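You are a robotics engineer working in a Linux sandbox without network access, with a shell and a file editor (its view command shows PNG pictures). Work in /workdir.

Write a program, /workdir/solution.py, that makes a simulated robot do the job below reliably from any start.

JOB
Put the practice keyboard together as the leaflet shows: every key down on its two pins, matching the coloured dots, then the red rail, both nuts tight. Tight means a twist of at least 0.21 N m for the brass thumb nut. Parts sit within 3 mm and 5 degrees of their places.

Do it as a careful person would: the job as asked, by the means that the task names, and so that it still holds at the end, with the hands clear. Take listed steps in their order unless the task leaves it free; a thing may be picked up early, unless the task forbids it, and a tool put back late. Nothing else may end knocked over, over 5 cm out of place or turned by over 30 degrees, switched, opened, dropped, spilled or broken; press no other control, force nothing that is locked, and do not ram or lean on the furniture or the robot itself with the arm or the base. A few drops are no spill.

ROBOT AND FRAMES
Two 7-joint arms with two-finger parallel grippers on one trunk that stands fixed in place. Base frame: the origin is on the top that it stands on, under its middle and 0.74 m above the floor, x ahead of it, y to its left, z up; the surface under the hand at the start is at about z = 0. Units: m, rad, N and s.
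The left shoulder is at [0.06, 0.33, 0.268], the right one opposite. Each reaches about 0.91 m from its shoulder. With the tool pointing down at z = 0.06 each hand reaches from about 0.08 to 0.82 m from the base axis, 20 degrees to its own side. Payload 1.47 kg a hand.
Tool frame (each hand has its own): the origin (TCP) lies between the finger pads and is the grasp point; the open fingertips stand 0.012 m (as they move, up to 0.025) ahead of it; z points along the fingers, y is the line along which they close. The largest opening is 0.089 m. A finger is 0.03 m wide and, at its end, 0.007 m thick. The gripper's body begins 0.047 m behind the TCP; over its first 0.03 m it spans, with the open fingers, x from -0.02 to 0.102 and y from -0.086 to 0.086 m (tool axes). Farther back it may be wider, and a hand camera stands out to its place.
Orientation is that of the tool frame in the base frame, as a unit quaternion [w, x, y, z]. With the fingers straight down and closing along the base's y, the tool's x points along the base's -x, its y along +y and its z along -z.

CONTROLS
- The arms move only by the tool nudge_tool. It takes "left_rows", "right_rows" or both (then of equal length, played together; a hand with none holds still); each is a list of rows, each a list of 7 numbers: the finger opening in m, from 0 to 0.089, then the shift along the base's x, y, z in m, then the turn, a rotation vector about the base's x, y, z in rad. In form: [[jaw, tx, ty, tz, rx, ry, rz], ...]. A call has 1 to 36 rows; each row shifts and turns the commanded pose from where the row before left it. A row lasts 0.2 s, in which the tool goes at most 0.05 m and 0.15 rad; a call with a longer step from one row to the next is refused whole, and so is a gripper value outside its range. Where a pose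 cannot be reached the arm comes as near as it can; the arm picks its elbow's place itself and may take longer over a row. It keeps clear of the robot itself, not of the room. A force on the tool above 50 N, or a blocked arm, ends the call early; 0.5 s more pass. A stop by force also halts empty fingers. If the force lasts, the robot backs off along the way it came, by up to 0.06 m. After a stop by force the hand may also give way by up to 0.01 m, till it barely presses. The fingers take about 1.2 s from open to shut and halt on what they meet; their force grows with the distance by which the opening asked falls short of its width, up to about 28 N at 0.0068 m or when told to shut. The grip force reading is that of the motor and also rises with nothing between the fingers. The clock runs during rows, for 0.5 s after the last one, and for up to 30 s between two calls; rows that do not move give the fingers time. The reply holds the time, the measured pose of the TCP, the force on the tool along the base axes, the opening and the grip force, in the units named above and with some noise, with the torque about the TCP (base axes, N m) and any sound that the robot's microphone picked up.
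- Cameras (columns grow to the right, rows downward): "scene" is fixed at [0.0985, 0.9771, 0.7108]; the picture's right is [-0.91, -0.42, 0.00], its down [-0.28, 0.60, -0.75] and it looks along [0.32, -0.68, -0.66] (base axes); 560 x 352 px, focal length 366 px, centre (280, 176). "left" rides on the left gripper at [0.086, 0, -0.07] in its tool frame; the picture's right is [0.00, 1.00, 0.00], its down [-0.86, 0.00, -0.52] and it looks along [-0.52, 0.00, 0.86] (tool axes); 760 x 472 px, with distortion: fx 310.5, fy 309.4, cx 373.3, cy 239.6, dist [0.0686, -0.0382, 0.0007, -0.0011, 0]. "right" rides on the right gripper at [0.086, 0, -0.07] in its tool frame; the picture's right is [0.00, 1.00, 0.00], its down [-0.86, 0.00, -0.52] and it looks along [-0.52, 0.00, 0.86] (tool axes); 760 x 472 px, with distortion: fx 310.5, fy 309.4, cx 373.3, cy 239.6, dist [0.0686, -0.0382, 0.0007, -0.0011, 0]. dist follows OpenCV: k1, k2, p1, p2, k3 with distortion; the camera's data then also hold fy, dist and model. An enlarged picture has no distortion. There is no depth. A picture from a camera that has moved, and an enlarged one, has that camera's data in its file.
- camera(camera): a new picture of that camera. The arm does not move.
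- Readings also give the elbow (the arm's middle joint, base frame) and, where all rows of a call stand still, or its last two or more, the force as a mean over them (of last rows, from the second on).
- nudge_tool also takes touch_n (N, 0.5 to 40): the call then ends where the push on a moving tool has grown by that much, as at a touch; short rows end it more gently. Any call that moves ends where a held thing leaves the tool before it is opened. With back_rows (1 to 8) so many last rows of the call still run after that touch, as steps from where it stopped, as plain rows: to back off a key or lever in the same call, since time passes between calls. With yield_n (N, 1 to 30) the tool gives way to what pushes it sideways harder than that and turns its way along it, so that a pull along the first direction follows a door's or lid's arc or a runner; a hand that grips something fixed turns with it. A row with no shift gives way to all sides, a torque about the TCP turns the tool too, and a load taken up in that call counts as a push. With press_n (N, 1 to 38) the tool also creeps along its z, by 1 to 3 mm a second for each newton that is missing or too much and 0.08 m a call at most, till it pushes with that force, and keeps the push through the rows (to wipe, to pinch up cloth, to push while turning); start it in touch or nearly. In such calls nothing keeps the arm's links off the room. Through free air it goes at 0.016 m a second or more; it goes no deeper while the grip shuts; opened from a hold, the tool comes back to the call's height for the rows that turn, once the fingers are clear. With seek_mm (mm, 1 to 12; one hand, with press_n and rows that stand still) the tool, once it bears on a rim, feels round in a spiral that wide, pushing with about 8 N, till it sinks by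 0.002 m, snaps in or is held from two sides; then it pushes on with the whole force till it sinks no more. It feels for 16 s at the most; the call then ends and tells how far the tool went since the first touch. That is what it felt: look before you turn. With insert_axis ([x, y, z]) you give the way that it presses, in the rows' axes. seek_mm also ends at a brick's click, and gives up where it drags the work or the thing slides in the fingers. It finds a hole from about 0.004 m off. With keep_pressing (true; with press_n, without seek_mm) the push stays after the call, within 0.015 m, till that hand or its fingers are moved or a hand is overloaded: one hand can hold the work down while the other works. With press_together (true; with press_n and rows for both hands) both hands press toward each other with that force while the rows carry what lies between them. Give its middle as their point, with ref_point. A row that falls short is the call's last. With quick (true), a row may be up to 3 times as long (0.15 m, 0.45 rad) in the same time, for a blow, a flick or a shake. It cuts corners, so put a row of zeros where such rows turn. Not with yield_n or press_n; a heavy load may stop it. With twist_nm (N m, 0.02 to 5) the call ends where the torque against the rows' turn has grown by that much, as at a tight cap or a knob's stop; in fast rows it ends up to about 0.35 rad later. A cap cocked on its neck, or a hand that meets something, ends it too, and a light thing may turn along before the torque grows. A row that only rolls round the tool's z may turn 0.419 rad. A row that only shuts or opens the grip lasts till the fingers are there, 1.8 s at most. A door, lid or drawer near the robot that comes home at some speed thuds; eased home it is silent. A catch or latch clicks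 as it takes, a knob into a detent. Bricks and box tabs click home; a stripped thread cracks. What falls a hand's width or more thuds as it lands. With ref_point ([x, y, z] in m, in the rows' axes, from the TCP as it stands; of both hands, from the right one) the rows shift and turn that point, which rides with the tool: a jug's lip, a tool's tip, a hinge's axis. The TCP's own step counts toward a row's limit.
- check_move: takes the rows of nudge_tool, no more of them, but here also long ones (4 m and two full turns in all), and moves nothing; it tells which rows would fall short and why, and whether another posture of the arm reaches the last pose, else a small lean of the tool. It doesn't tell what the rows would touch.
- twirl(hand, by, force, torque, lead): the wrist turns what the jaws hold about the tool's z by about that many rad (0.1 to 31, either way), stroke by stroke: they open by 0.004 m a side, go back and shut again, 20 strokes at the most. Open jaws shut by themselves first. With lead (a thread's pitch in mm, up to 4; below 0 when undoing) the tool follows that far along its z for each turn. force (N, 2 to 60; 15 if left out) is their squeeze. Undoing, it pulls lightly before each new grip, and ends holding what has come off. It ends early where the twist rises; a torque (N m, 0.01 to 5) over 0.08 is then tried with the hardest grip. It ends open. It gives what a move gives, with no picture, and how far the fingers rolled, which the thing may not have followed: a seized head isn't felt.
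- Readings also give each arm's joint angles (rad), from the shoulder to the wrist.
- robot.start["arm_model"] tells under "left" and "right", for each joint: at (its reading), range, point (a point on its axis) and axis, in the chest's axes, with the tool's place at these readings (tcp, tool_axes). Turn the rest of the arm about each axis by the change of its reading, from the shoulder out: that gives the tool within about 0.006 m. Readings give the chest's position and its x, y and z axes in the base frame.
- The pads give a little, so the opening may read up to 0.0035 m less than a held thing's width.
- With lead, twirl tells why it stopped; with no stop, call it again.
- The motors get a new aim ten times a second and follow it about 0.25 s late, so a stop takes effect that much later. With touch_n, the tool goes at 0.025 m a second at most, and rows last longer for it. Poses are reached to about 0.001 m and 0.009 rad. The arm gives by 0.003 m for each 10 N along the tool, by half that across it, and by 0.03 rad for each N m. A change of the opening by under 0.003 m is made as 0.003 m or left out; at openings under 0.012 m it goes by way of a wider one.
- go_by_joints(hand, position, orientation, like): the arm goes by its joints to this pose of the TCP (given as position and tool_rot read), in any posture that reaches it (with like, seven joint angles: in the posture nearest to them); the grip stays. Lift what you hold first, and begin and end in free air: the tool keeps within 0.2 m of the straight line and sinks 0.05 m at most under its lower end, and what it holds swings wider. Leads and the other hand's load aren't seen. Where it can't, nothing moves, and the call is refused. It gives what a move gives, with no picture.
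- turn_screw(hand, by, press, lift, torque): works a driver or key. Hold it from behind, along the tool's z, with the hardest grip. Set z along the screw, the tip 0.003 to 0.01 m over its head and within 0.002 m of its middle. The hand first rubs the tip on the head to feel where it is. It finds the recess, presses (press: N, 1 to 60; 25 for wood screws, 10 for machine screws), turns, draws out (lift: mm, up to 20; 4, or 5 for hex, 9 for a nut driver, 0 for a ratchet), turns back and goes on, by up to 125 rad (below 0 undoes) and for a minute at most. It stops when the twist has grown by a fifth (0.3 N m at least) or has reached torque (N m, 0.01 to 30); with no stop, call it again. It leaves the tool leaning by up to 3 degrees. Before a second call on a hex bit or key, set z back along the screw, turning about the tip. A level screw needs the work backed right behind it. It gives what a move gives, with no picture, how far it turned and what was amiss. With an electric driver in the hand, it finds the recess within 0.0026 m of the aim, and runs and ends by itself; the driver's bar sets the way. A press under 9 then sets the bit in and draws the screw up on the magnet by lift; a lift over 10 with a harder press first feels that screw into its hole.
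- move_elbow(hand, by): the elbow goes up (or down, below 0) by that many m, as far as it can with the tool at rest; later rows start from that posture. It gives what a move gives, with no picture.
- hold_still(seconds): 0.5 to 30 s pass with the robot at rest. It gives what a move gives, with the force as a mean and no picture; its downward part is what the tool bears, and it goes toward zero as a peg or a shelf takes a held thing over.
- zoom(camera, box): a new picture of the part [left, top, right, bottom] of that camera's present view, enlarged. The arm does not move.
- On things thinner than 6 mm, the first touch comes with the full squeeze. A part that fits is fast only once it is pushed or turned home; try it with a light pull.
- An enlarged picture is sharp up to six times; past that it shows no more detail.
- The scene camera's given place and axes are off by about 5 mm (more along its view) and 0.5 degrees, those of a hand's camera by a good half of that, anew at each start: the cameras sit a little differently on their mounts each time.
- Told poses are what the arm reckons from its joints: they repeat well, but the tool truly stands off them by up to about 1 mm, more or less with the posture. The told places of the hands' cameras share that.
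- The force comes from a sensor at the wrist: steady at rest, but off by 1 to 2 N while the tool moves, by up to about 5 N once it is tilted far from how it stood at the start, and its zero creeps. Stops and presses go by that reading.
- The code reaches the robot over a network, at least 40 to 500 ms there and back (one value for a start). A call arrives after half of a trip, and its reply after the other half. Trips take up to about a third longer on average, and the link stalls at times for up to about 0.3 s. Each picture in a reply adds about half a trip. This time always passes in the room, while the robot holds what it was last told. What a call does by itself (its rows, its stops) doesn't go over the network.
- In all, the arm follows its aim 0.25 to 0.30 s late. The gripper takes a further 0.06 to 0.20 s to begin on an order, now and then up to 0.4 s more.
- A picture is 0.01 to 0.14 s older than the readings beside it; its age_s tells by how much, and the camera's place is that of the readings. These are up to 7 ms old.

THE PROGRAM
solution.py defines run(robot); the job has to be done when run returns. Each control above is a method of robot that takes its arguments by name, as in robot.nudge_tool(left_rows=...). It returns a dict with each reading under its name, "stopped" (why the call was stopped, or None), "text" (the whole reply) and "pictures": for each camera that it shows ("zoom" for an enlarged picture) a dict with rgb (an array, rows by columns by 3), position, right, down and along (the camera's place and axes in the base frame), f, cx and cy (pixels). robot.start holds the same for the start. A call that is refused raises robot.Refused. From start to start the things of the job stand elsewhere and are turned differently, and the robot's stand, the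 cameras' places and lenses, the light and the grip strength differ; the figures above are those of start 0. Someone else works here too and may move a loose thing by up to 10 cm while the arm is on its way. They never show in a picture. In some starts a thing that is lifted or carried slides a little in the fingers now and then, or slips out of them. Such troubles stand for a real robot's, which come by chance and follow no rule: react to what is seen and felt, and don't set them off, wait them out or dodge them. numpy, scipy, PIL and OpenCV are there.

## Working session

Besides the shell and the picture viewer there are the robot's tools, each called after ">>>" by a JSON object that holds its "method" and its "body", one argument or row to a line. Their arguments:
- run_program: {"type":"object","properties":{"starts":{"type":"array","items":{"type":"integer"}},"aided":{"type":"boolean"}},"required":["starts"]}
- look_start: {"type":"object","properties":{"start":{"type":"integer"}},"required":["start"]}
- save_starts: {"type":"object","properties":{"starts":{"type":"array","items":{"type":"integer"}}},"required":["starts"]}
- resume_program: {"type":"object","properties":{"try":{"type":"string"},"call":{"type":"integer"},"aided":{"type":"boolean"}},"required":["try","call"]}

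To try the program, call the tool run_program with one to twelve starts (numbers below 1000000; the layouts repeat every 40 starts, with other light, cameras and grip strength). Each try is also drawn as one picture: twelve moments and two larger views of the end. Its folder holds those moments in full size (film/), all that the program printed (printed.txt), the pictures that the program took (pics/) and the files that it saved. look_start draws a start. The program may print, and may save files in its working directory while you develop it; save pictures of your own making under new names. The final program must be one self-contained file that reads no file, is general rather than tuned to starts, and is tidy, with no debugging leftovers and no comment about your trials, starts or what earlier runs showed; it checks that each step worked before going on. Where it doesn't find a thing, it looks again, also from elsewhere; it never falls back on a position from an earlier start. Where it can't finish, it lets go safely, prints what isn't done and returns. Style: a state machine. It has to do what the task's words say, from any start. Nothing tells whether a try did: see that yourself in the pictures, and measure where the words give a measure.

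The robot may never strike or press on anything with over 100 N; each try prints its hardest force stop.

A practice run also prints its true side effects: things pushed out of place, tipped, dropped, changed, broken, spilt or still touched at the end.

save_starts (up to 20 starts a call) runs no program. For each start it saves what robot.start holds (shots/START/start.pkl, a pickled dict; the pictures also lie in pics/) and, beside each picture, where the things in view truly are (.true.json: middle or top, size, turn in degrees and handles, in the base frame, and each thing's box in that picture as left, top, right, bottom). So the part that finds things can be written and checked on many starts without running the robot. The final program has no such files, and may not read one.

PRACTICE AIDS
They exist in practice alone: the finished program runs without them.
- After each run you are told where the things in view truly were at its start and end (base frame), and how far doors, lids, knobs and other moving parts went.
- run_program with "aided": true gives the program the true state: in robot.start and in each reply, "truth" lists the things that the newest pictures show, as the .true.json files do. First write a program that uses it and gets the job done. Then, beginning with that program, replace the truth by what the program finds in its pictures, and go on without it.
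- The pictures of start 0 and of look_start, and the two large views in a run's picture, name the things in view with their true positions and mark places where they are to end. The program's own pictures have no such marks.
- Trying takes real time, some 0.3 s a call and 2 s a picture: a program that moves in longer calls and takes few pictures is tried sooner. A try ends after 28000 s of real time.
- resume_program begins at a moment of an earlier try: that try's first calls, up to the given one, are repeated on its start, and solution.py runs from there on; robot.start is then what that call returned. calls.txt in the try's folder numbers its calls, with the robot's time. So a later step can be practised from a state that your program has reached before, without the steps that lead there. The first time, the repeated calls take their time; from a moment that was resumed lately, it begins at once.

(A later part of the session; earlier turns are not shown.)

View /workdir/v/a.png

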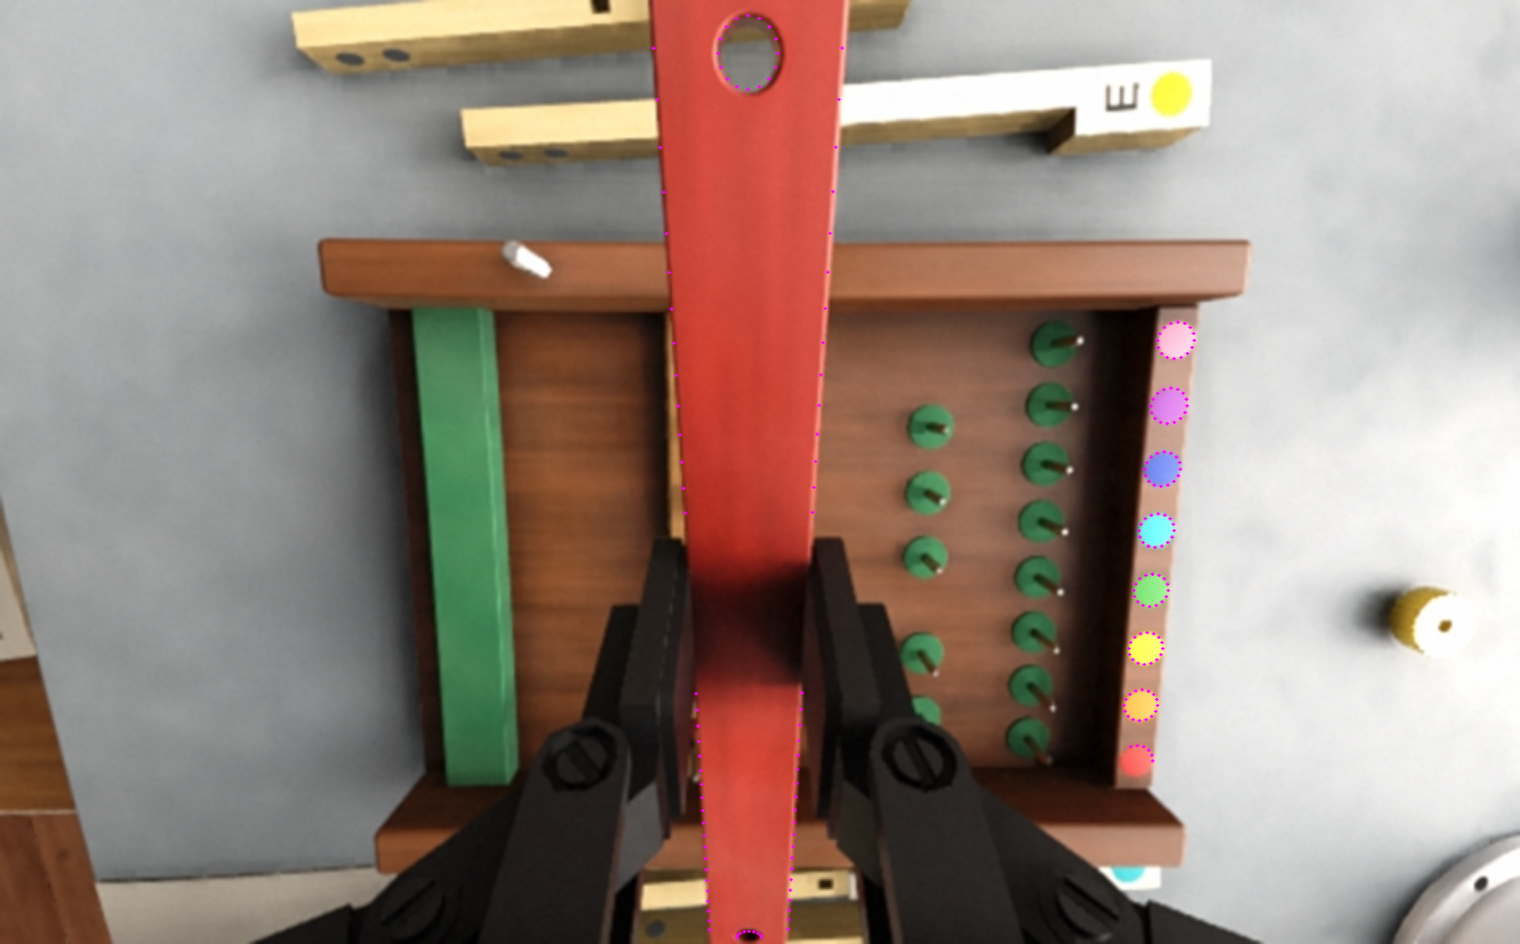

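```bash
cd /workdir && ls -la . src runs && wc -l src/*.py
```

```text
.:
total 196
drwxr-xr-x  8 agent agent  4096 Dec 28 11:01 .
drwxr-xr-x 22 root  root   4096 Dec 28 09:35 ..
-rw-r--r--  1 agent agent  1698 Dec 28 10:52 dev.py
-rw-r--r--  1 agent agent  1294 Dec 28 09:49 geo.py
-rw-r--r--  1 agent agent  1857 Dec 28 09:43 lay.py
-rw-r--r--  1 agent agent   922 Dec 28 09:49 m1.py
-rw-r--r--  1 agent agent  1406 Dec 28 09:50 m2.pkl
-rw-r--r--  1 agent agent  3195 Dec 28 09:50 m2.py
-rw-r--r--  1 agent agent  1279 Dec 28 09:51 m3.py
-rw-r--r--  1 agent agent  1064 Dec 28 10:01 m4.py
-rw-r--r--  1 agent agent  2027 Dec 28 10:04 m5.py
-rw-r--r--  1 agent agent   613 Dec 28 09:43 mont.py
drwxr-xr-x  2 agent agent  4096 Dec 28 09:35 pics
drwxr-xr-x 28 agent agent  4096 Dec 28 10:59 runs
drwxr-xr-x 42 agent agent  4096 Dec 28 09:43 shots
-rw-r--r--  1 agent agent 57145 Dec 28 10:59 solution.py
drwxr-xr-x  2 agent agent  4096 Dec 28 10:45 src
drwxr-xr-x  3 agent agent  4096 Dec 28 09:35 start0
-rw-r--r--  1 agent agent  1541 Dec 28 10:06 t1.py
-rw-r--r--  1 agent agent   661 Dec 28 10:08 t2.py
-rw-r--r--  1 agent agent  2072 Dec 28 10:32 t3.py
-rw-r--r--  1 agent agent   533 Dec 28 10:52 t4.py
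-rw-r--r--  1 agent agent  1453 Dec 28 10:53 t5.py
-rw-r--r--  1 agent agent   916 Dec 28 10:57 t6.py
-rw-r--r--  1 agent agent   371 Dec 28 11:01 t7.py
drwxr-xr-x  2 agent agent  4096 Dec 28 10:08 v
-rw-r--r--  1 agent agent  4538 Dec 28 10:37 x_key.py
-rw-r--r--  1 agent agent  2727 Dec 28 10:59 x_log.py
-rw-r--r--  1 agent agent  3432 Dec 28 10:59 x_nut.py
-rw-r--r--  1 agent agent  1028 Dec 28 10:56 x_prof.py
-rw-r--r--  1 agent agent   862 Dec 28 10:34 x_reach.py
-rw-r--r--  1 agent agent  1292 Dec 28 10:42 x_step.py
-rw-r--r--  1 agent agent   336 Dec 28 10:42 xdbg.py
-rw-r--r--  1 agent agent  2780 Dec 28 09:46 xlib.py

runs:
total 112
drwxr-xr-x 28 agent agent 4096 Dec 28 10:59 .
drwxr-xr-x  8 agent agent 4096 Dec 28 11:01 ..
drwxr-xr-x  3 agent agent 4096 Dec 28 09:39 002_start1
drwxr-xr-x  4 agent agent 4096 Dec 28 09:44 004_start0
drwxr-xr-x  4 agent agent 4096 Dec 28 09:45 005_start0
drwxr-xr-x  4 agent agent 4096 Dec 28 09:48 006_start0
drwxr-xr-x  4 agent agent 4096 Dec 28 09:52 007_start0
drwxr-xr-x  4 agent agent 4096 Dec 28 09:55 008_start0
drwxr-xr-x  4 agent agent 4096 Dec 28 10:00 009_start0
drwxr-xr-x  4 agent agent 4096 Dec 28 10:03 010_start1
drwxr-xr-x  4 agent agent 4096 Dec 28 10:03 010_start17
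drwxr-xr-x  4 agent agent 4096 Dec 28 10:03 010_start2
drwxr-xr-x  4 agent agent 4096 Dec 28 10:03 010_start25
drwxr-xr-x  4 agent agent 4096 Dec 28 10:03 010_start26
drwxr-xr-x  4 agent agent 4096 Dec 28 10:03 010_start29
drwxr-xr-x  4 agent agent 4096 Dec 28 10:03 010_start35
drwxr-xr-x  4 agent agent 4096 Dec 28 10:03 010_start36
drwxr-xr-x  4 agent agent 4096 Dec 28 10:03 010_start38
drwxr-xr-x  4 agent agent 4096 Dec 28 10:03 010_start4
drwxr-xr-x  4 agent agent 4096 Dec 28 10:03 010_start6
drwxr-xr-x  4 agent agent 4096 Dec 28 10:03 010_start8
drwxr-xr-x  4 agent agent 4096 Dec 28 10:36 011_start0
drwxr-xr-x  4 agent agent 4096 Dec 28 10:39 012_start0
drwxr-xr-x  4 agent agent 4096 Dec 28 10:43 013_start0
drwxr-xr-x  4 agent agent 4096 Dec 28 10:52 014_start0
drwxr-xr-x  4 agent agent 4096 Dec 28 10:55 015_start0
drwxr-xr-x  4 agent agent 4096 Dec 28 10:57 016_start0
drwxr-xr-x  4 agent agent 4096 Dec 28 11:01 017_start0

src:
total 72
drwxr-xr-x 2 agent agent  4096 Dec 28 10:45 .
drwxr-xr-x 8 agent agent  4096 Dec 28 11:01 ..
-rw-r--r-- 1 agent agent  2340 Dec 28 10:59 a_base.py
-rw-r--r-- 1 agent agent  9184 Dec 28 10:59 b_shapes.py
-rw-r--r-- 1 agent agent 13469 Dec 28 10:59 c_vision.py
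-rw-r--r-- 1 agent agent  6991 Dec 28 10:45 d_arm.py
-rw-r--r-- 1 agent agent 21729 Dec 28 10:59 e_job.py
   78 src/a_base.py
  205 src/b_shapes.py
  257 src/c_vision.py
  145 src/d_arm.py
  466 src/e_job.py
 1151 total
```

```bash
cd /workdir && cat src/a_base.py src/b_shapes.py
```

```text
"""Assembles the practice keyboard: white keys, black keys, stop rail, thumb nuts.

Parts are located by fitting their outlines to the hand cameras' pictures. Each
one is measured again in the fingers, in the same picture as the frame, before
it is lowered on its pins. `Assembly` at the end of the file is the state machine.
"""
import itertools
from collections import Counter
from dataclasses import dataclass
from enum import Enum, auto

import cv2
import numpy as np
from scipy.ndimage import distance_transform_edt, map_coordinates
from scipy.spatial.transform import Rotation

MM = 1e-3


# ---------------------------------------------------------------- poses

def pose(position=(0, 0, 0), yaw=0.0, pitch=0.0, roll=0.0):
    """A 4x4 transform from a position and turns about z, then y, then x."""
    out = np.eye(4)
    out[:3, :3] = Rotation.from_euler("ZYX", [yaw, pitch, roll]).as_matrix()
    out[:3, 3] = position
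    return out


def twist(six):
    """A 4x4 transform from a shift and a rotation vector."""
    out = np.eye(4)
    out[:3, :3] = Rotation.from_rotvec(six[3:6]).as_matrix()
    out[:3, 3] = six[:3]
    return out


def untwist(transform):
    return np.r_[transform[:3, 3], Rotation.from_matrix(transform[:3, :3]).as_rotvec()]


def inverse(transform):
    out = np.eye(4)
    out[:3, :3] = transform[:3, :3].T
    out[:3, 3] = -transform[:3, :3].T @ transform[:3, 3]
    return out


def apply(transform, points):
    return np.asarray(points, float) @ transform[:3, :3].T + transform[:3, 3]


def heading(transform):
    """The direction of a pose's x axis, seen from above."""
    return float(np.arctan2(transform[1, 0], transform[0, 0]))


def raised(transform, height):
    return pose((0, 0, height)) @ transform


def wrap(angle):
    return (angle + np.pi) % (2 * np.pi) - np.pi


def unit(vectors):
    return vectors / np.maximum(np.linalg.norm(vectors, axis=-1, keepdims=True), 1e-12)


# A "hand" pose is the tool's pose with x and z reversed: z points up the fingers,
# x from the camera's side to the far side, and the fingers close along y.
TOOL_TO_HAND = np.diag([-1.0, 1.0, -1.0, 1.0])


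def fingertip(opening):
    """How far the fingertips stand below the TCP at this opening."""
    return float(np.interp(opening, [0, 0.02, 0.036, 0.06, 0.089], [0.025, 0.025, 0.0245, 0.021, 0.012]))


# ---------------------------------------------------------------- the parts' shapes

# Ranges of brightness, log(red / green) and log(green / blue).
MATERIALS = {
    "white": ((105, 300), (-0.06, 0.10), (-0.05, 0.17)),
    "wood": ((55, 300), (0.02, 0.30), (0.20, 0.72)),
    "black": ((0, 62), (-0.2, 0.2), (-0.2, 0.2)),
    "table": ((40, 300), (-0.16, 0.05), (-0.16, 0.10)),
    "brass": ((45, 240), (0.10, 0.45), (0.62, 2.2)),
    "rail": ((45, 200), (0.68, 1.5), (-0.05, 0.36)),
    "green felt": ((25, 190), (-1.1, -0.36), (0.18, 0.7)),
    "red felt": ((45, 200), (0.72, 1.7), (-0.15, 0.3)),
    "red": ((60, 200), (0.85, 1.9), (-0.1, 0.4)),
    "orange": ((80, 230), (0.30, 0.72), (0.75, 2.4)),
    "yellow": ((90, 240), (-0.05, 0.20), (0.95, 3.5)),
    "green": ((65, 210), (-1.4, -0.5), (0.55, 1.4)),
    "cyan": ((80, 240), (-2.5, -0.5), (-0.2, 0.15)),
    "blue": ((55, 210), (-0.8, -0.15), (-1.2, -0.5)),
    "purple": ((65, 230), (0.45, 1.2), (-1.4, -0.55)),
    "pink": ((110, 250), (0.22, 0.58), (-0.34, -0.05)),
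    "any": ((0, 300), (-9, 9), (-9, 9)),
}
MATERIAL_NAMES = list(MATERIALS)
MATERIAL_RANGES = np.array(list(MATERIALS.values()), float)
UP = (0, 0, 1)


class Shape:
    """A rigid part, given in mm: outlines of its faces, colour marks and solid boxes."""

    def __init__(self):
        self.rim = np.zeros((0, 11))    # point, tangent, face normal, material, face breadth
        self.marks = []                 # (points, face normal, material, expected or not)
        self.boxes = []                 # (low corner, high corner)
        self.roof = np.zeros((0, 3))    # points all over the boxes' tops
        self.corners = np.zeros((0, 3))     # a few points along the boxes' edges

    def _add_rim(self, points, tangents, normal, material, breadth):
        rows = np.zeros((len(points), 11))
        rows[:, :3], rows[:, 3:6], rows[:, 6:9] = points * MM, tangents, normal
        rows[:, 9], rows[:, 10] = MATERIAL_NAMES.index(material), breadth * MM
        self.rim = np.vstack([self.rim, rows])

    def face(self, corners, material, breadth, skip=()):
        """A flat face; its corners run anticlockwise as seen from outside."""
        corners = np.array(corners, float)
        following = np.roll(corners, -1, 0)
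        normal = unit(np.cross(corners, following).sum(0))
        for side, (a, b) in enumerate(zip(corners, following)):
            length = np.linalg.norm(b - a)
            if length < 3 or side in skip:
                continue
            count = int(max(3, length / 5))
            margin = min(0.35, 2.5 / length)
            share = np.linspace(margin, 1 - margin, count)[:, None]
            self._add_rim(a + share * (b - a), unit(b - a), normal, material, breadth)

    def top(self, x0, x1, y0, y1, z, material, skip=()):
        corners = [(x0, y0, z), (x1, y0, z), (x1, y1, z), (x0, y1, z)]
        self.face(corners, material, min(x1 - x0, y1 - y0), skip)

    def flank(self, x0, x1, y, z0, z1, side, material):
        """An upright face that looks along +y (side 1) or -y (side -1)."""
        corners = [(x0, y, z0), (x0, y, z1), (x1, y, z1), (x1, y, z0)]
        self.face(corners[::side], material, z1 - z0)

    def disc(self, x, y, z, radius, material, count=16):
        angle = np.arange(count) * 2 * np.pi / count
        ring = np.c_[np.cos(angle), np.sin(angle), 0 * angle]
        self._add_rim((x, y, z) + radius * ring, np.cross(UP, ring), UP, material, 2 * radius)

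    def mark(self, points, material, expected=True, normal=UP):
        points = np.array(points, float).reshape(-1, 3) * MM
        self.marks.append((points, np.array(normal, float), material, expected))

    def box(self, x0, x1, y0, y1, z0, z1):
        self.boxes.append((np.array([x0, y0, z0]) * MM, np.array([x1, y1, z1]) * MM))
        xs, ys = (np.linspace(a, b, int((b - a) / 4) + 2) for a, b in ((x0, x1), (y0, y1)))
        self.roof = np.vstack([self.roof, np.array(grid(xs, ys, z1)) * MM])
        self.corners = np.vstack([self.corners, np.array(grid(np.linspace(x0, x1, 5), (y0, y1), (z0, z1))) * MM])


def grid(xs, ys, zs):
    return list(itertools.product(np.atleast_1d(xs), np.atleast_1d(ys), np.atleast_1d(zs)))


def ring(radius, z, count=8, centre=(0, 0)):
    angle = np.arange(count) * 2 * np.pi / count
    return np.c_[centre[0] + radius * np.cos(angle), centre[1] + radius * np.sin(angle), np.full(count, z)]


# The frame, in mm: x from its front to its back, y to the left, z up from the table.
NOTES = ["C", "D", "E", "F", "G", "A", "B", "top C"]
COLOURS = ["red", "orange", "yellow", "green", "cyan", "blue", "purple", "pink"]
HEAD_Y = 82.25 - 23.5 * np.arange(8)
LANE_Y = np.r_[94 - 14.1 * (np.arange(5) + 0.5), 23.5 - 94 / 7 * (np.arange(7) + 0.5), -82.25]
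WHITE_Y, BLACK_Y = LANE_Y[[0, 2, 4, 5, 7, 9, 11, 12]], LANE_Y[[1, 3, 6, 8, 10]]
WHITE_WIDTH = [12.9] * 3 + [12.23] * 4 + [22.3]
BLACK_WIDTH = 11.8
DOTS_X, WHITE_FRONT_X, BLACK_FRONT_X, WHITE_PIN_X, BLACK_PIN_X = -139.6, -104.2, -58.2, 16.9, 33.9
FELT_Z, PIN_TIP_Z, CHEEK_Z = 30.0, 61.5, 57.0
STUD_X, STUD_Y, STUD_TIP_Z = 82.0, 105.0, 83.0


def dots_shape():
    """The row of coloured dots, which stays in sight when the keys are in."""
    shape = Shape()
    for y, colour in zip(HEAD_Y, COLOURS):
        shape.disc(DOTS_X, y, 35.3, 6.5, colour)
        shape.mark(ring(2.5, 35.3, 4, (DOTS_X, y)), colour)
    shape.mark(grid(DOTS_X, HEAD_Y[1:] + 11.75, 35), "white", expected=False)
    return shape


def frame_shape():
    shape = dots_shape()
    for x, ys in ((WHITE_FRONT_X, HEAD_Y), (BLACK_FRONT_X, BLACK_Y)):
        for y in ys:
            shape.disc(x, y, 19.3, 8.8, "green felt", 12)
    for x, ys in ((WHITE_PIN_X, WHITE_Y), (BLACK_PIN_X, BLACK_Y)):
        for y in ys:
            shape.disc(x, y, 29.5, 5.1, "red felt", 8)
    shape.box(-147, -132, -96, 96, 0, 35)
    shape.box(114, 136, -96, 96, 0, FELT_Z)
    for y in (-STUD_Y, STUD_Y):
        shape.box(STUD_X - 3, STUD_X + 3, y - 3, y + 3, CHEEK_Z, STUD_TIP_Z)
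    for y0, y1 in ((96, 113), (-113, -96)):
        shape.box(-150, -60, y0, y1, 0, 46)
        shape.box(-60, 150, y0, y1, 0, CHEEK_Z)
    return shape


def key_tail(shape, x0, x1, half):
    """The bare wooden tail with the balance slot, which is a key's origin."""
    shape.top(x0, x1 - 0.3, 0.15 - half, half - 0.15, 20, "wood", skip=(3,))
    shape.top(-3.3, 3.3, -2.3, 2.3, 20, "any")
    shape.mark(grid(np.linspace(10, x1 - 5, 8), (-2.5, 2.5), 20), "wood")
    shape.mark(grid(x1 + 16, 0, 20), "wood", expected=False)
    shape.box(x0, x1, -half, half, 0, 20)


def white_key_shape(index):
    shape = Shape()
    half, mid = WHITE_WIDTH[index] / 2, HEAD_Y[index] - WHITE_Y[index]
    low, high = mid - 11.15, mid + 11.15
    outline = [(-145, low), (-97, low), (-97, -half), (-10, -half), (-10, half), (-97, half), (-97, high), (-145, high)]
    shape.face([(x, y, 22) for x, y in outline], "white", 2 * half)
    shape.disc(-131, mid, 22, 7.3, COLOURS[index])
    shape.mark(ring(3, 22, 4, (-131, mid)), COLOURS[index])
    shape.mark(grid(np.linspace(-92, -15, 6), (3.5 - half, half - 3.5), 22), "white")
    key_tail(shape, -10, 125, half)
    for side, y in ((1, high), (-1, low)):
        shape.flank(-97, 125, side * half, 0, 20, side, "wood")
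        shape.flank(-145, -97, y, 0, 20, side, "wood")
    shape.box(-145, -97, low, high, 0, 22)
    shape.box(-97, -10, -half, half, 0, 22)
    return shape


def black_key_shape():
    shape = Shape()
    half, crown = BLACK_WIDTH / 2, 4.7
    shape.top(-106, -27, -crown, crown, 34, "black")
    shape.mark(grid(np.linspace(-101, -32, 6), (-2, 2), 34), "black")
    key_tail(shape, -27, 108, half)
    for side in (1, -1):
        slope = [(-111, side * half, 20), (-106, side * crown, 34), (-27, side * crown, 34), (-27, side * half, 20)]
        shape.face(slope[::side], "black", 14)
        shape.flank(-111, 108, side * half, 0, 20, side, "wood")
    shape.box(-111, -27, -half, half, 0, 20)
    shape.box(-107, -27, -crown - 0.5, crown + 0.5, 20, 34)
    return shape


def rail_shape():
    shape = Shape()
    shape.top(-113, 113, -11, 11, 14, "rail")
    shape.mark(grid(np.linspace(-95, 95, 9), (-7, 7), 14), "rail")
    for end in (-1, 1):
        shape.mark(grid(109 * end, (-7, 7), 14), "rail")
    shape.mark(grid((-122, 122), 0, 14), "rail", expected=False)
    shape.mark(grid((-60, 0, 60), (-26, 26), 14), "rail", expected=False)
    for side in (1, -1):
        shape.disc(side * STUD_Y, 0, 14, 3.5, "any")
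        shape.flank(-113, 113, side * 11, 0, 14, side, "rail")
    shape.box(-113, 113, -11, 11, 0, 14)
    return shape


def nut_shape():
    shape = Shape()
    shape.disc(0, 0, 16, 13.7, "brass", 32)
    shape.disc(0, 0, 16, 3.1, "any", 12)
    shape.mark(ring(9, 16), "brass")
    shape.mark(ring(27, 16), "brass", expected=False)
    shape.mark([(0, 0, 16)], "brass", expected=False)
    for long, short in ((13, 6), (10, 10), (6, 13)):
        shape.box(-long, long, -short, short, 0, 16)
    return shape


SHAPES = {note: white_key_shape(i) for i, note in enumerate(NOTES)}
SHAPES.update(black=black_key_shape(), rail=rail_shape(), nut=nut_shape(), frame=frame_shape(), dots=dots_shape())
```

```bash
cd /workdir && cat src/c_vision.py
```

```text
# ---------------------------------------------------------------- seeing

def colour_features(rgb):
    rgb = rgb + 4
    return np.stack([rgb.mean(-1), np.log(rgb[..., 0] / rgb[..., 1]), np.log(rgb[..., 1] / rgb[..., 2])], -1)


def likeness(features, ranges):
    """1 for colours within a material's ranges, fading to 0 outside them."""
    excess = np.maximum(np.maximum(ranges[..., 0] - features, features - ranges[..., 1]), 0)
    return np.exp(-((excess / (18, 0.07, 0.07)) ** 2).sum(-1))


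def hidden(points, eye, boxes):
    """Which points have one of the boxes between themselves and the eye."""
    out = np.zeros(len(points), bool)
    ray = eye - points
    ray[np.abs(ray) < 1e-9] = 1e-9
    for low, high in boxes:
        a, b = (low + 0.3 * MM - points) / ray, (high - 0.3 * MM - points) / ray
        enter, leave = np.minimum(a, b).max(1), np.maximum(a, b).min(1)
        out |= (enter < leave) & (leave > 0) & (enter < 1)
    return out


class View:
    """One picture of a hand camera."""

    def __init__(self, picture, hand, opening, mount_error):
        self.hand = hand
        self.rgb = cv2.GaussianBlur(np.asarray(picture["rgb"], np.float32), (0, 0), 0.6)
        self.focal = np.array([picture["f"], picture.get("fy", picture["f"])], float)
        self.centre = np.array([picture["cx"], picture["cy"]], float)
        self.distortion = np.array(picture.get("dist", np.zeros(5)), float)
        self.told = np.eye(4)
        axes = np.array([picture["right"], picture["down"], picture["along"]], float).T
        self.told[:3, :3] = Rotation.from_matrix(axes).as_matrix()
        self.told[:3, 3] = picture["position"]
        self.camera = self.told @ twist(mount_error)
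        self.clear = self._clear_of_fingers(opening)
        self._likeness = {}

    def pixels(self, points):
        """Where points, given in the camera's frame, lie in the picture."""
        depth = np.maximum(points[..., 2], 1e-3)
        x, y = np.clip(points[..., 0] / depth, -1.7, 1.7), np.clip(points[..., 1] / depth, -1.1, 1.1)
        k1, k2, p1, p2, k3 = self.distortion
        r2 = np.minimum(x * x + y * y, 2.6)
        gain = 1 + r2 * (k1 + r2 * (k2 + r2 * k3))
        bent = np.stack([x * gain + 2 * p1 * x * y + p2 * (r2 + 2 * x * x),
                         y * gain + p1 * (r2 + 2 * y * y) + 2 * p2 * x * y], -1)
        return bent * self.focal + self.centre

    def _clear_of_fingers(self, opening):
        clear = np.ones(self.rgb.shape[:2], np.uint8)
        to_camera = inverse(self.camera) @ self.hand
        inner, tip = opening / 2 / MM, -fingertip(opening) / MM
        finger = grid((-17, 17), (inner + 0.5, inner + 10), tip - 2) + grid((-17, 17), (inner + 0.5, inner + 18), 25)
        link = grid((-19, 19), (inner + 2, inner + 25), 12) + grid((-19, 19), (min(inner + 2, 22), 62), 50)
        for side, corners in itertools.product((1, -1), (finger, link)):
            outline = self.pixels(apply(to_camera, np.array(corners) * (MM, side * MM, MM)))
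            cv2.fillConvexPoly(clear, cv2.convexHull(outline.astype(np.int32)), 0)
        clear[:3], clear[-3:], clear[:, :3], clear[:, -3:] = 0, 0, 0, 0
        return clear.astype(bool)

    def _cells(self, pixels):
        rows, columns = self.clear.shape
        return (np.clip(np.rint(pixels[..., 1]).astype(int), 0, rows - 1),
                np.clip(np.rint(pixels[..., 0]).astype(int), 0, columns - 1))

    def shows(self, pixels):
        return self.clear[self._cells(pixels)]

    def colours(self, pixels):
        where = [pixels[..., 1], pixels[..., 0]]
        return np.stack([map_coordinates(self.rgb[..., k], where, order=1, mode="nearest") for k in range(3)], -1)

    def material(self, name, points):
        """For points in the base frame: their likeness to a material, and whether they are in view."""
        if name not in self._likeness:
            self._likeness[name] = likeness(colour_features(self.rgb), np.array(MATERIALS[name], float))
        cells = self._cells(self.pixels(apply(inverse(self.camera), points)))
        return self._likeness[name][cells], self.clear[cells]


def edge_candidates(view, shape, relative, reach, screens):
    """Looks across a shape's outlines for colour steps.

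    `relative` takes the shape into the camera's frame; `screens` are (shape, pose in the
    camera's frame) of things that may hide it. Returns the visible rim rows, their pixels
    and outward directions, and for each the three best steps' offsets and strengths.
    """
    rim, eye = shape.rim, inverse(relative)[:3, 3]
    rim = rim[(unit(eye - rim[:, :3]) * rim[:, 6:9]).sum(1) > 0.1]
    rim = rim[~hidden(rim[:, :3], eye, shape.boxes)]
    for screen, where in screens:
        to_screen = inverse(where)
        rim = rim[~hidden(apply(to_screen @ relative, rim[:, :3]), to_screen[:3, 3], screen.boxes)]
    points = apply(relative, rim[:, :3])
    at = view.pixels(points)
    along = view.pixels(apply(relative, rim[:, :3] + MM * rim[:, 3:6])) - at
    inward = view.pixels(apply(relative, rim[:, :3] + MM * np.cross(rim[:, 6:9], rim[:, 3:6]))) - at
    across = unit(along)[:, ::-1] * (1, -1)
    depth = (inward * across).sum(1)
    across *= -np.sign(depth)[:, None]
    keep = view.shows(at) & view.shows(at + 2 * across) & (np.abs(depth) * rim[:, 10] / MM > 2.4)
    rim, at, along, across, points = rim[keep], at[keep], along[keep], across[keep], points[keep]
    if not len(rim):
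        return rim, at, across, np.zeros((0, 3)), np.zeros((0, 3))

    limit = np.maximum(reach * view.focal[0] / points[:, 2], 1.5)
    offsets = np.arange(-int(2 * limit.max()) - 6, int(2 * limit.max()) + 7) / 2
    line = at[:, None] + offsets[:, None] * across[:, None]
    profile = np.mean([view.colours(line + shift * along[:, None]) for shift in (-0.6, 0, 0.6)], 0)
    step = np.linalg.norm(profile[:, 6:-2] - profile[:, 2:-6], axis=-1)
    level = (profile[:, 6:-2] + profile[:, 2:-6]).mean(-1) / 2 + 25
    inside = likeness(colour_features(profile[:, :-8]), MATERIAL_RANGES[rim[:, 9].astype(int)][:, None])
    before, here, after = step[:, :-2], step[:, 1:-1], step[:, 2:]
    place = offsets[5:-5] + 0.25 * (before - after) / np.minimum(before - 2 * here + after, -1e-6)
    strength = np.clip((here / level[:, 1:-1] - 0.06) / 0.3, 0, 1) * (0.1 + 0.9 * inside[:, 1:-1])
    strength *= (here >= before) & (here > after) & (np.abs(place) <= limit[:, None])
    best = np.argsort(-strength, 1)[:, :3]
    return rim, at, across, np.take_along_axis(place, best, 1), np.take_along_axis(strength, best, 1)


def align(views, shape, relatives, spread, reach, screens=()):
    """Finds the parameters that lay a shape's outlines on the pictures' edges.

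    `relatives(parameters)` gives the shape's pose in each view's camera frame, and `spread`
    how far each parameter is expected to lie from zero. Blur and shadow may swell each
    material's outline a little. Returns the parameters, the share of the upper outlines
    that met an edge, and how many such points were in view.
    """
    size, materials = len(spread), np.unique(shape.rim[:, 9])
    spread = np.r_[spread, np.full(len(materials), 0.25 * MM)]
    values, share, count = np.zeros(len(spread)), 0.0, 0
    for window in (reach, 0.6 * reach, min(0.35 * reach, 1.5 * MM), 1.0 * MM):
        values[size:] = 0
        now = relatives(values[:size])
        nudged = [relatives(values[:size] + 1e-5 * axis) for axis in np.eye(size)]
        found = []
        for k, view in enumerate(views):
            others = [(screen, inverse(view.camera) @ where) for screen, where in screens]
            rim, at, across, place, strength = edge_candidates(view, shape, now[k], window, others)
            slopes = [((view.pixels(apply(other[k], rim[:, :3])) - at) * across).sum(1) / 1e-5 for other in nudged]
            scale = view.focal[0] / apply(now[k], rim[:, :3])[:, 2]
            slopes += [scale * (rim[:, 9] == material) for material in materials]
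            upper = rim[:, 6:9] @ (view.camera @ now[k])[2, :3] > 0.6
            found.append((np.array(slopes).T, place, strength, scale, upper))
        slopes, place, strength, scale, upper = (np.concatenate(column) for column in zip(*found))
        if upper.sum() < 8:
            return values[:size], 0.0, 0
        change = np.zeros(len(spread))
        for narrowing in (0.7, 0.7, 0.55, 0.45, 0.35, 0.35):
            width = np.maximum(narrowing * window * scale, 0.55)[:, None]
            miss = place - (slopes @ change)[:, None]
            vote = strength * np.exp(-0.5 * (miss / width) ** 2)
            vote /= vote.sum(1, keepdims=True) + 0.15
            vote *= np.where(upper, 1.0, 0.3)[:, None]
            normal = (slopes.T * vote.sum(1)) @ slopes + np.diag(spread ** -2.0)
            change = np.linalg.solve(normal, slopes.T @ (vote * place).sum(1) - values / spread ** 2)
        values = values + change
        near = np.abs(place - (slopes @ change)[:, None]) < np.maximum(0.45 * MM * scale, 0.9)[:, None]
        share, count = float((near & (strength > 0.2)).any(1)[upper].mean()), int(upper.sum())
    return values[:size], share, count


@dataclass(eq=False)
class Sighting:
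    kind: str
    pose: np.ndarray
    share: float = 0.0      # of the outline points in view, those that met an edge
    count: int = 0          # outline points in view
    colour: float = 0.0     # how well the colour marks agree
    view: View = None

    @property
    def merit(self):
        return self.share * self.colour * self.count


LYING = (0.01, 0.01, 0.0003, 0.002, 0.002, 0.08)    # spread of a thing flat on the table


def colour_match(view, shape, poses, least_shown=0.5):
    """How well a shape's colour marks agree with the picture, for each of many poses."""
    score, shown, total = np.ones(len(poses)), 0, 0
    for points, normal, material, expected in shape.marks:
        if poses[0][2, :3] @ normal < 0.6:
            continue
        placed = np.einsum("nij,pj->npi", poses[:, :3, :3], points) + poses[:, None, :3, 3]
        like, seen = view.material(material, placed)
        agreement = (((like if expected else 1 - like) * seen).sum(1) + 0.07) / (seen.sum(1) + 0.1)
        score *= agreement if expected else 0.4 + 0.6 * agreement
        if expected:
            shown, total = shown + seen.sum(1), total + len(points)
    return score * (shown >= least_shown * total)


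def refit(views, kind, guess, spread=LYING, reach=4 * MM, screens=()):
    """Fits a part, starting from a guess of its pose in the base frame."""
    shape = SHAPES[kind]
    starts = [inverse(view.camera) @ guess for view in views]
    values, share, count = align(views, shape, lambda six: [s @ twist(six) for s in starts], spread, reach, screens)
    fitted = guess @ twist(values)
    colour = max(colour_match(view, shape, fitted[None], 0.3)[0] for view in views)
    return Sighting(kind, fitted, share, count, colour, views[-1])


def rough_poses(view, kind, centre, radius, resting, most):
    """The best few poses, by colour alone, of a part that lies within `radius` of `centre`."""
    shape = SHAPES[kind]
    marks = [m for m in shape.marks if m[3] and resting[2, :3] @ m[1] > 0.6]
    points, _, material, _ = marks[0]
    anchor = apply(resting, points.mean(0))
    steps = np.arange(-radius, radius, 2.5 * MM)
    cells = np.stack(np.meshgrid(centre[0] + steps, centre[1] + steps, anchor[2]), -1)[:, :, 0]
    like, seen = view.material(material, cells)
    like = cv2.blur((like * seen).astype(np.float32), (3, 3))
    cells = cells[like > 0.62]
    yaws = np.arange(0, 2 * np.pi, 0.03) if kind != "nut" else np.zeros(1)
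    turns = np.array([pose(yaw=yaw) @ pose(-anchor) @ resting for yaw in yaws])
    probes = [(apply(resting, p[k]) - anchor, m) for p, _, m, _ in marks[::-1] for k in (-1, 0, len(p) // 2)][:7]
    cell, turn = (index.ravel() for index in np.indices((len(cells), len(yaws))))
    misses = np.zeros(len(cell))
    for offset, name in probes:
        turned = np.c_[offset[0] * np.cos(yaws) - offset[1] * np.sin(yaws),
                       offset[0] * np.sin(yaws) + offset[1] * np.cos(yaws), np.full(len(yaws), offset[2])]
        like, seen = view.material(name, cells[cell] + turned[turn])
        misses += np.where(seen, 1 - like, 0.3)
        cell, turn, misses = cell[misses < 1.3], turn[misses < 1.3], misses[misses < 1.3]
    best = np.argsort(misses)[:60000]
    poses = turns[turn[best]]
    if not len(poses):
        return []
    poses[:, :3, 3] += cells[cell[best]]
    scores, out = colour_match(view, shape, poses, 0.7), []
    while len(out) < most and scores.max() > 0.3:
        out.append(poses[scores.argmax()])
        apart = apply(inverse(out[-1]), poses[:, :3, 3])
        parallel = poses[:, :3, 0] @ out[-1][:3, 0] > 0.9
        scores[parallel & (np.abs(apart[:, 0]) < 0.03) & (np.linalg.norm(apart[:, 1:], axis=1) < 0.012)] = 0
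    return out


def detect(view, kind, centre=None, radius=0.5):
    """All parts of one kind that the picture shows lying on the table, the surest first."""
    centre = view.camera[:2, 3] if centre is None else centre
    most = {"black": 14, "nut": 8}.get(kind, 4)
    out = []
    for guess in rough_poses(view, kind, centre, radius, np.eye(4), most):
        seen = refit([view], kind, guess, reach=7 * MM)
        seen = refit([view], kind, pose((*seen.pose[:2, 3], 0), heading(seen.pose)), reach=3 * MM)
        out.append(seen)
    return sorted(out, key=lambda seen: -seen.merit)
```

```bash
cd /workdir && cat src/d_arm.py
```

```text
# ---------------------------------------------------------------- moving

OPEN = 0.089
ROW_SHIFT, ROW_TURN, MOST_ROWS = 0.048, 0.145, 36
LEAST_WRIST = -0.6      # the wrist's turn from the arm's bearing lies within one circle from here
CAMERA_PLACE = np.array([-0.086, 0, 0.07])
HAND_OUTLINE = np.array(grid((-0.105, 0.04), (-0.05, 0.05), 0.05) + grid(0, (-0.086, 0.086), 0.05) + [(0, 0, -0.025)])
POST_RADIUS = 0.095     # kept round the arms' bases and the trunk
FAR_LIMIT = 0.52        # beyond this x, the hand goes no farther out than a move's ends lie


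def camera_over(place, yaw, tilt):
    """The hand pose that puts the camera at a place; a tilt of 0.54 looks straight down."""
    return pose(place, yaw, tilt) @ pose(-CAMERA_PLACE)


def step_between(a, b):
    return np.r_[b[:3, 3] - a[:3, 3], Rotation.from_matrix(b[:3, :3] @ a[:3, :3].T).as_rotvec()]


def stepped(start, step):
    out = twist(step)
    out[:3, :3], out[:3, 3] = out[:3, :3] @ start[:3, :3], start[:3, 3] + step[:3]
    return out


class Arm:
    """One arm with its gripper and camera. `aim` is the hand pose last commanded."""

    def __init__(self, robot, name):
        self.robot, self.name, self.reply = robot, name, robot.start
        self.side = 1 if name == "left" else -1
        shoulders = {hand: np.add(model["point"][0], robot.start["chest position"])[:2]
                     for hand, model in robot.start["arm_model"].items() if hand in ("left", "right")}
        self.shoulder = shoulders[name]
        self.posts = np.array([*shoulders.values(), robot.start["chest position"][:2]])
        self.aim, self.jaw = self.hand, OPEN
        self.mount_error, self.calibrated = np.zeros(6), False

    def reading(self, name):
        return np.array(self.reply[f"{self.name}_{name}"], float)

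    @property
    def hand(self):
        tool = np.eye(4)
        tool[:3, :3] = Rotation.from_quat(np.roll(self.reading("tool_rot"), -1)).as_matrix()
        tool[:3, 3] = self.reading("position")
        return tool @ TOOL_TO_HAND

    @property
    def opening(self):
        return float(self.reading("gripper_width"))

    def look(self):
        picture = self.robot.camera(camera=self.name)["pictures"][self.name]
        return View(picture, self.hand, self.opening, self.mount_error)

    def rows(self, poses):
        return [[self.jaw, *map(float, step_between(a, b))] for a, b in zip([self.aim, *poses], poses)]

    def follow(self, poses, **options):
        """Goes through hand poses, a row each; tells whether the hand got to the last."""
        rows = self.rows([*poses, poses[-1]])
        for first in range(0, len(rows), MOST_ROWS):
            self.reply = self.robot.nudge_tool(**{f"{self.name}_rows": rows[first:first + MOST_ROWS]}, **options)
            if self.reply["stopped"]:
                break
        miss = step_between(poses[-1], self.hand)
        arrived = not self.reply["stopped"] and np.linalg.norm(miss[:3]) < 0.003 and np.linalg.norm(miss[3:]) < 0.03
        self.aim = stepped(poses[-1], 0.25 * miss) if arrived else self.hand
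        return arrived

    def grip(self, opening):
        self.jaw = float(opening)
        return self.follow([self.aim])

    def move(self, target, pace=ROW_SHIFT, **options):
        """Goes straight to a pose, by `pace` a row."""
        step = step_between(self.aim, target)
        count = int(max(np.linalg.norm(step[:3]) / pace, np.linalg.norm(step[3:]) / ROW_TURN)) + 1
        return self.follow([stepped(self.aim, step * k / count) for k in range(1, count + 1)], **options)

    def rise_to(self, height):
        return self.aim[2, 3] > height - 0.003 or self.move(raised(self.aim, height - self.aim[2, 3]))

    def polar(self, hand):
        """A hand pose as reach and bearing from the shoulder, wrist turn, height, pitch and roll."""
        away = hand[:2, 3] - self.shoulder
        bearing = np.arctan2(away[1], away[0])
        yaw, pitch, roll = Rotation.from_matrix(hand[:3, :3]).as_euler("ZYX")
        wrist = (self.side * (yaw - bearing) - LEAST_WRIST) % (2 * np.pi) + LEAST_WRIST
        return np.array([np.linalg.norm(away), bearing, wrist, hand[2, 3], pitch, roll])

    def from_polar(self, polar):
        reach, bearing, wrist, height, pitch, roll = polar
        place = self.shoulder + reach * np.array([np.cos(bearing), np.sin(bearing)])
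        return pose((*place, height), bearing + self.side * wrist, pitch, roll)

    def sweep(self, corners):
        """Hand poses, a row apart, through corners given in polar form."""
        poses = []
        for a, b in zip(corners, corners[1:]):
            reach, bearing, wrist, height, pitch, roll = b - a
            way = np.linalg.norm([reach, bearing * max(a[0], b[0]), height])
            turn = np.linalg.norm([bearing + self.side * wrist, abs(pitch) + abs(roll)])
            count = int(max(way / ROW_SHIFT, turn / ROW_TURN, abs(wrist) / (1.5 * ROW_TURN))) + 1
            poses += [self.from_polar(a + (b - a) * k / count) for k in range(1, count + 1)]
        return poses

    def route(self, target, load=()):
        """A way to a pose that keeps the hand and its load off the robot and the far side of the table."""
        start, end = self.polar(self.aim), self.polar(target)
        by_joint = self.reading("joint angles")[6] + np.pi - 0.2
        start[2] = by_joint + wrap(start[2] - by_joint)
        routes = [self.sweep([start, end])]
        for x, y in itertools.product((0.26, 0.32, 0.38), np.linspace(self.aim[1, 3], target[1, 3], 4)):
            turning = []
            for hand, corner in ((self.aim, start), (target, end)):
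                there = self.polar(pose((x, y, max(start[3], end[3])), heading(hand)))
                there[2] = np.clip(corner[2] + wrap(there[2] - corner[2]), LEAST_WRIST, LEAST_WRIST + 2 * np.pi)
                turning.append(there)
            if 0.22 < turning[0][0] < 0.66:
                routes.append(self.sweep([start, *turning, end]))
        body = np.vstack([HAND_OUTLINE, np.reshape(load, (-1, 3))])
        far = max(FAR_LIMIT, apply(self.aim, body)[:, 0].max(), apply(target, body)[:, 0].max())

        def cost(poses):
            points = np.array([apply(hand, body) for hand in poses])
            into_post = POST_RADIUS - np.linalg.norm(points[..., None, :2] - self.posts, axis=-1).min(-1)
            intrusion = np.maximum(np.maximum(into_post, points[..., 0] - far), 0) * (points[..., 2] < 0.33)
            return len(poses) + 1e5 * (intrusion.max(1) ** 2).sum()

        return min(routes, key=cost)

    def travel(self, target, load=()):
        return self.follow(self.route(target, load))

    def can_reach(self, target):
        """Whether the arm gets to a pose from above it."""
        way = self.route(raised(target, 0.13))
        way = way[(len(way) - 1) % 3::3] + [raised(target, 0.06), target]
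        reply = self.robot.check_move(**{f"{self.name}_rows": self.rows(way[-MOST_ROWS:])})
        return "every row is in reach" in reply
```

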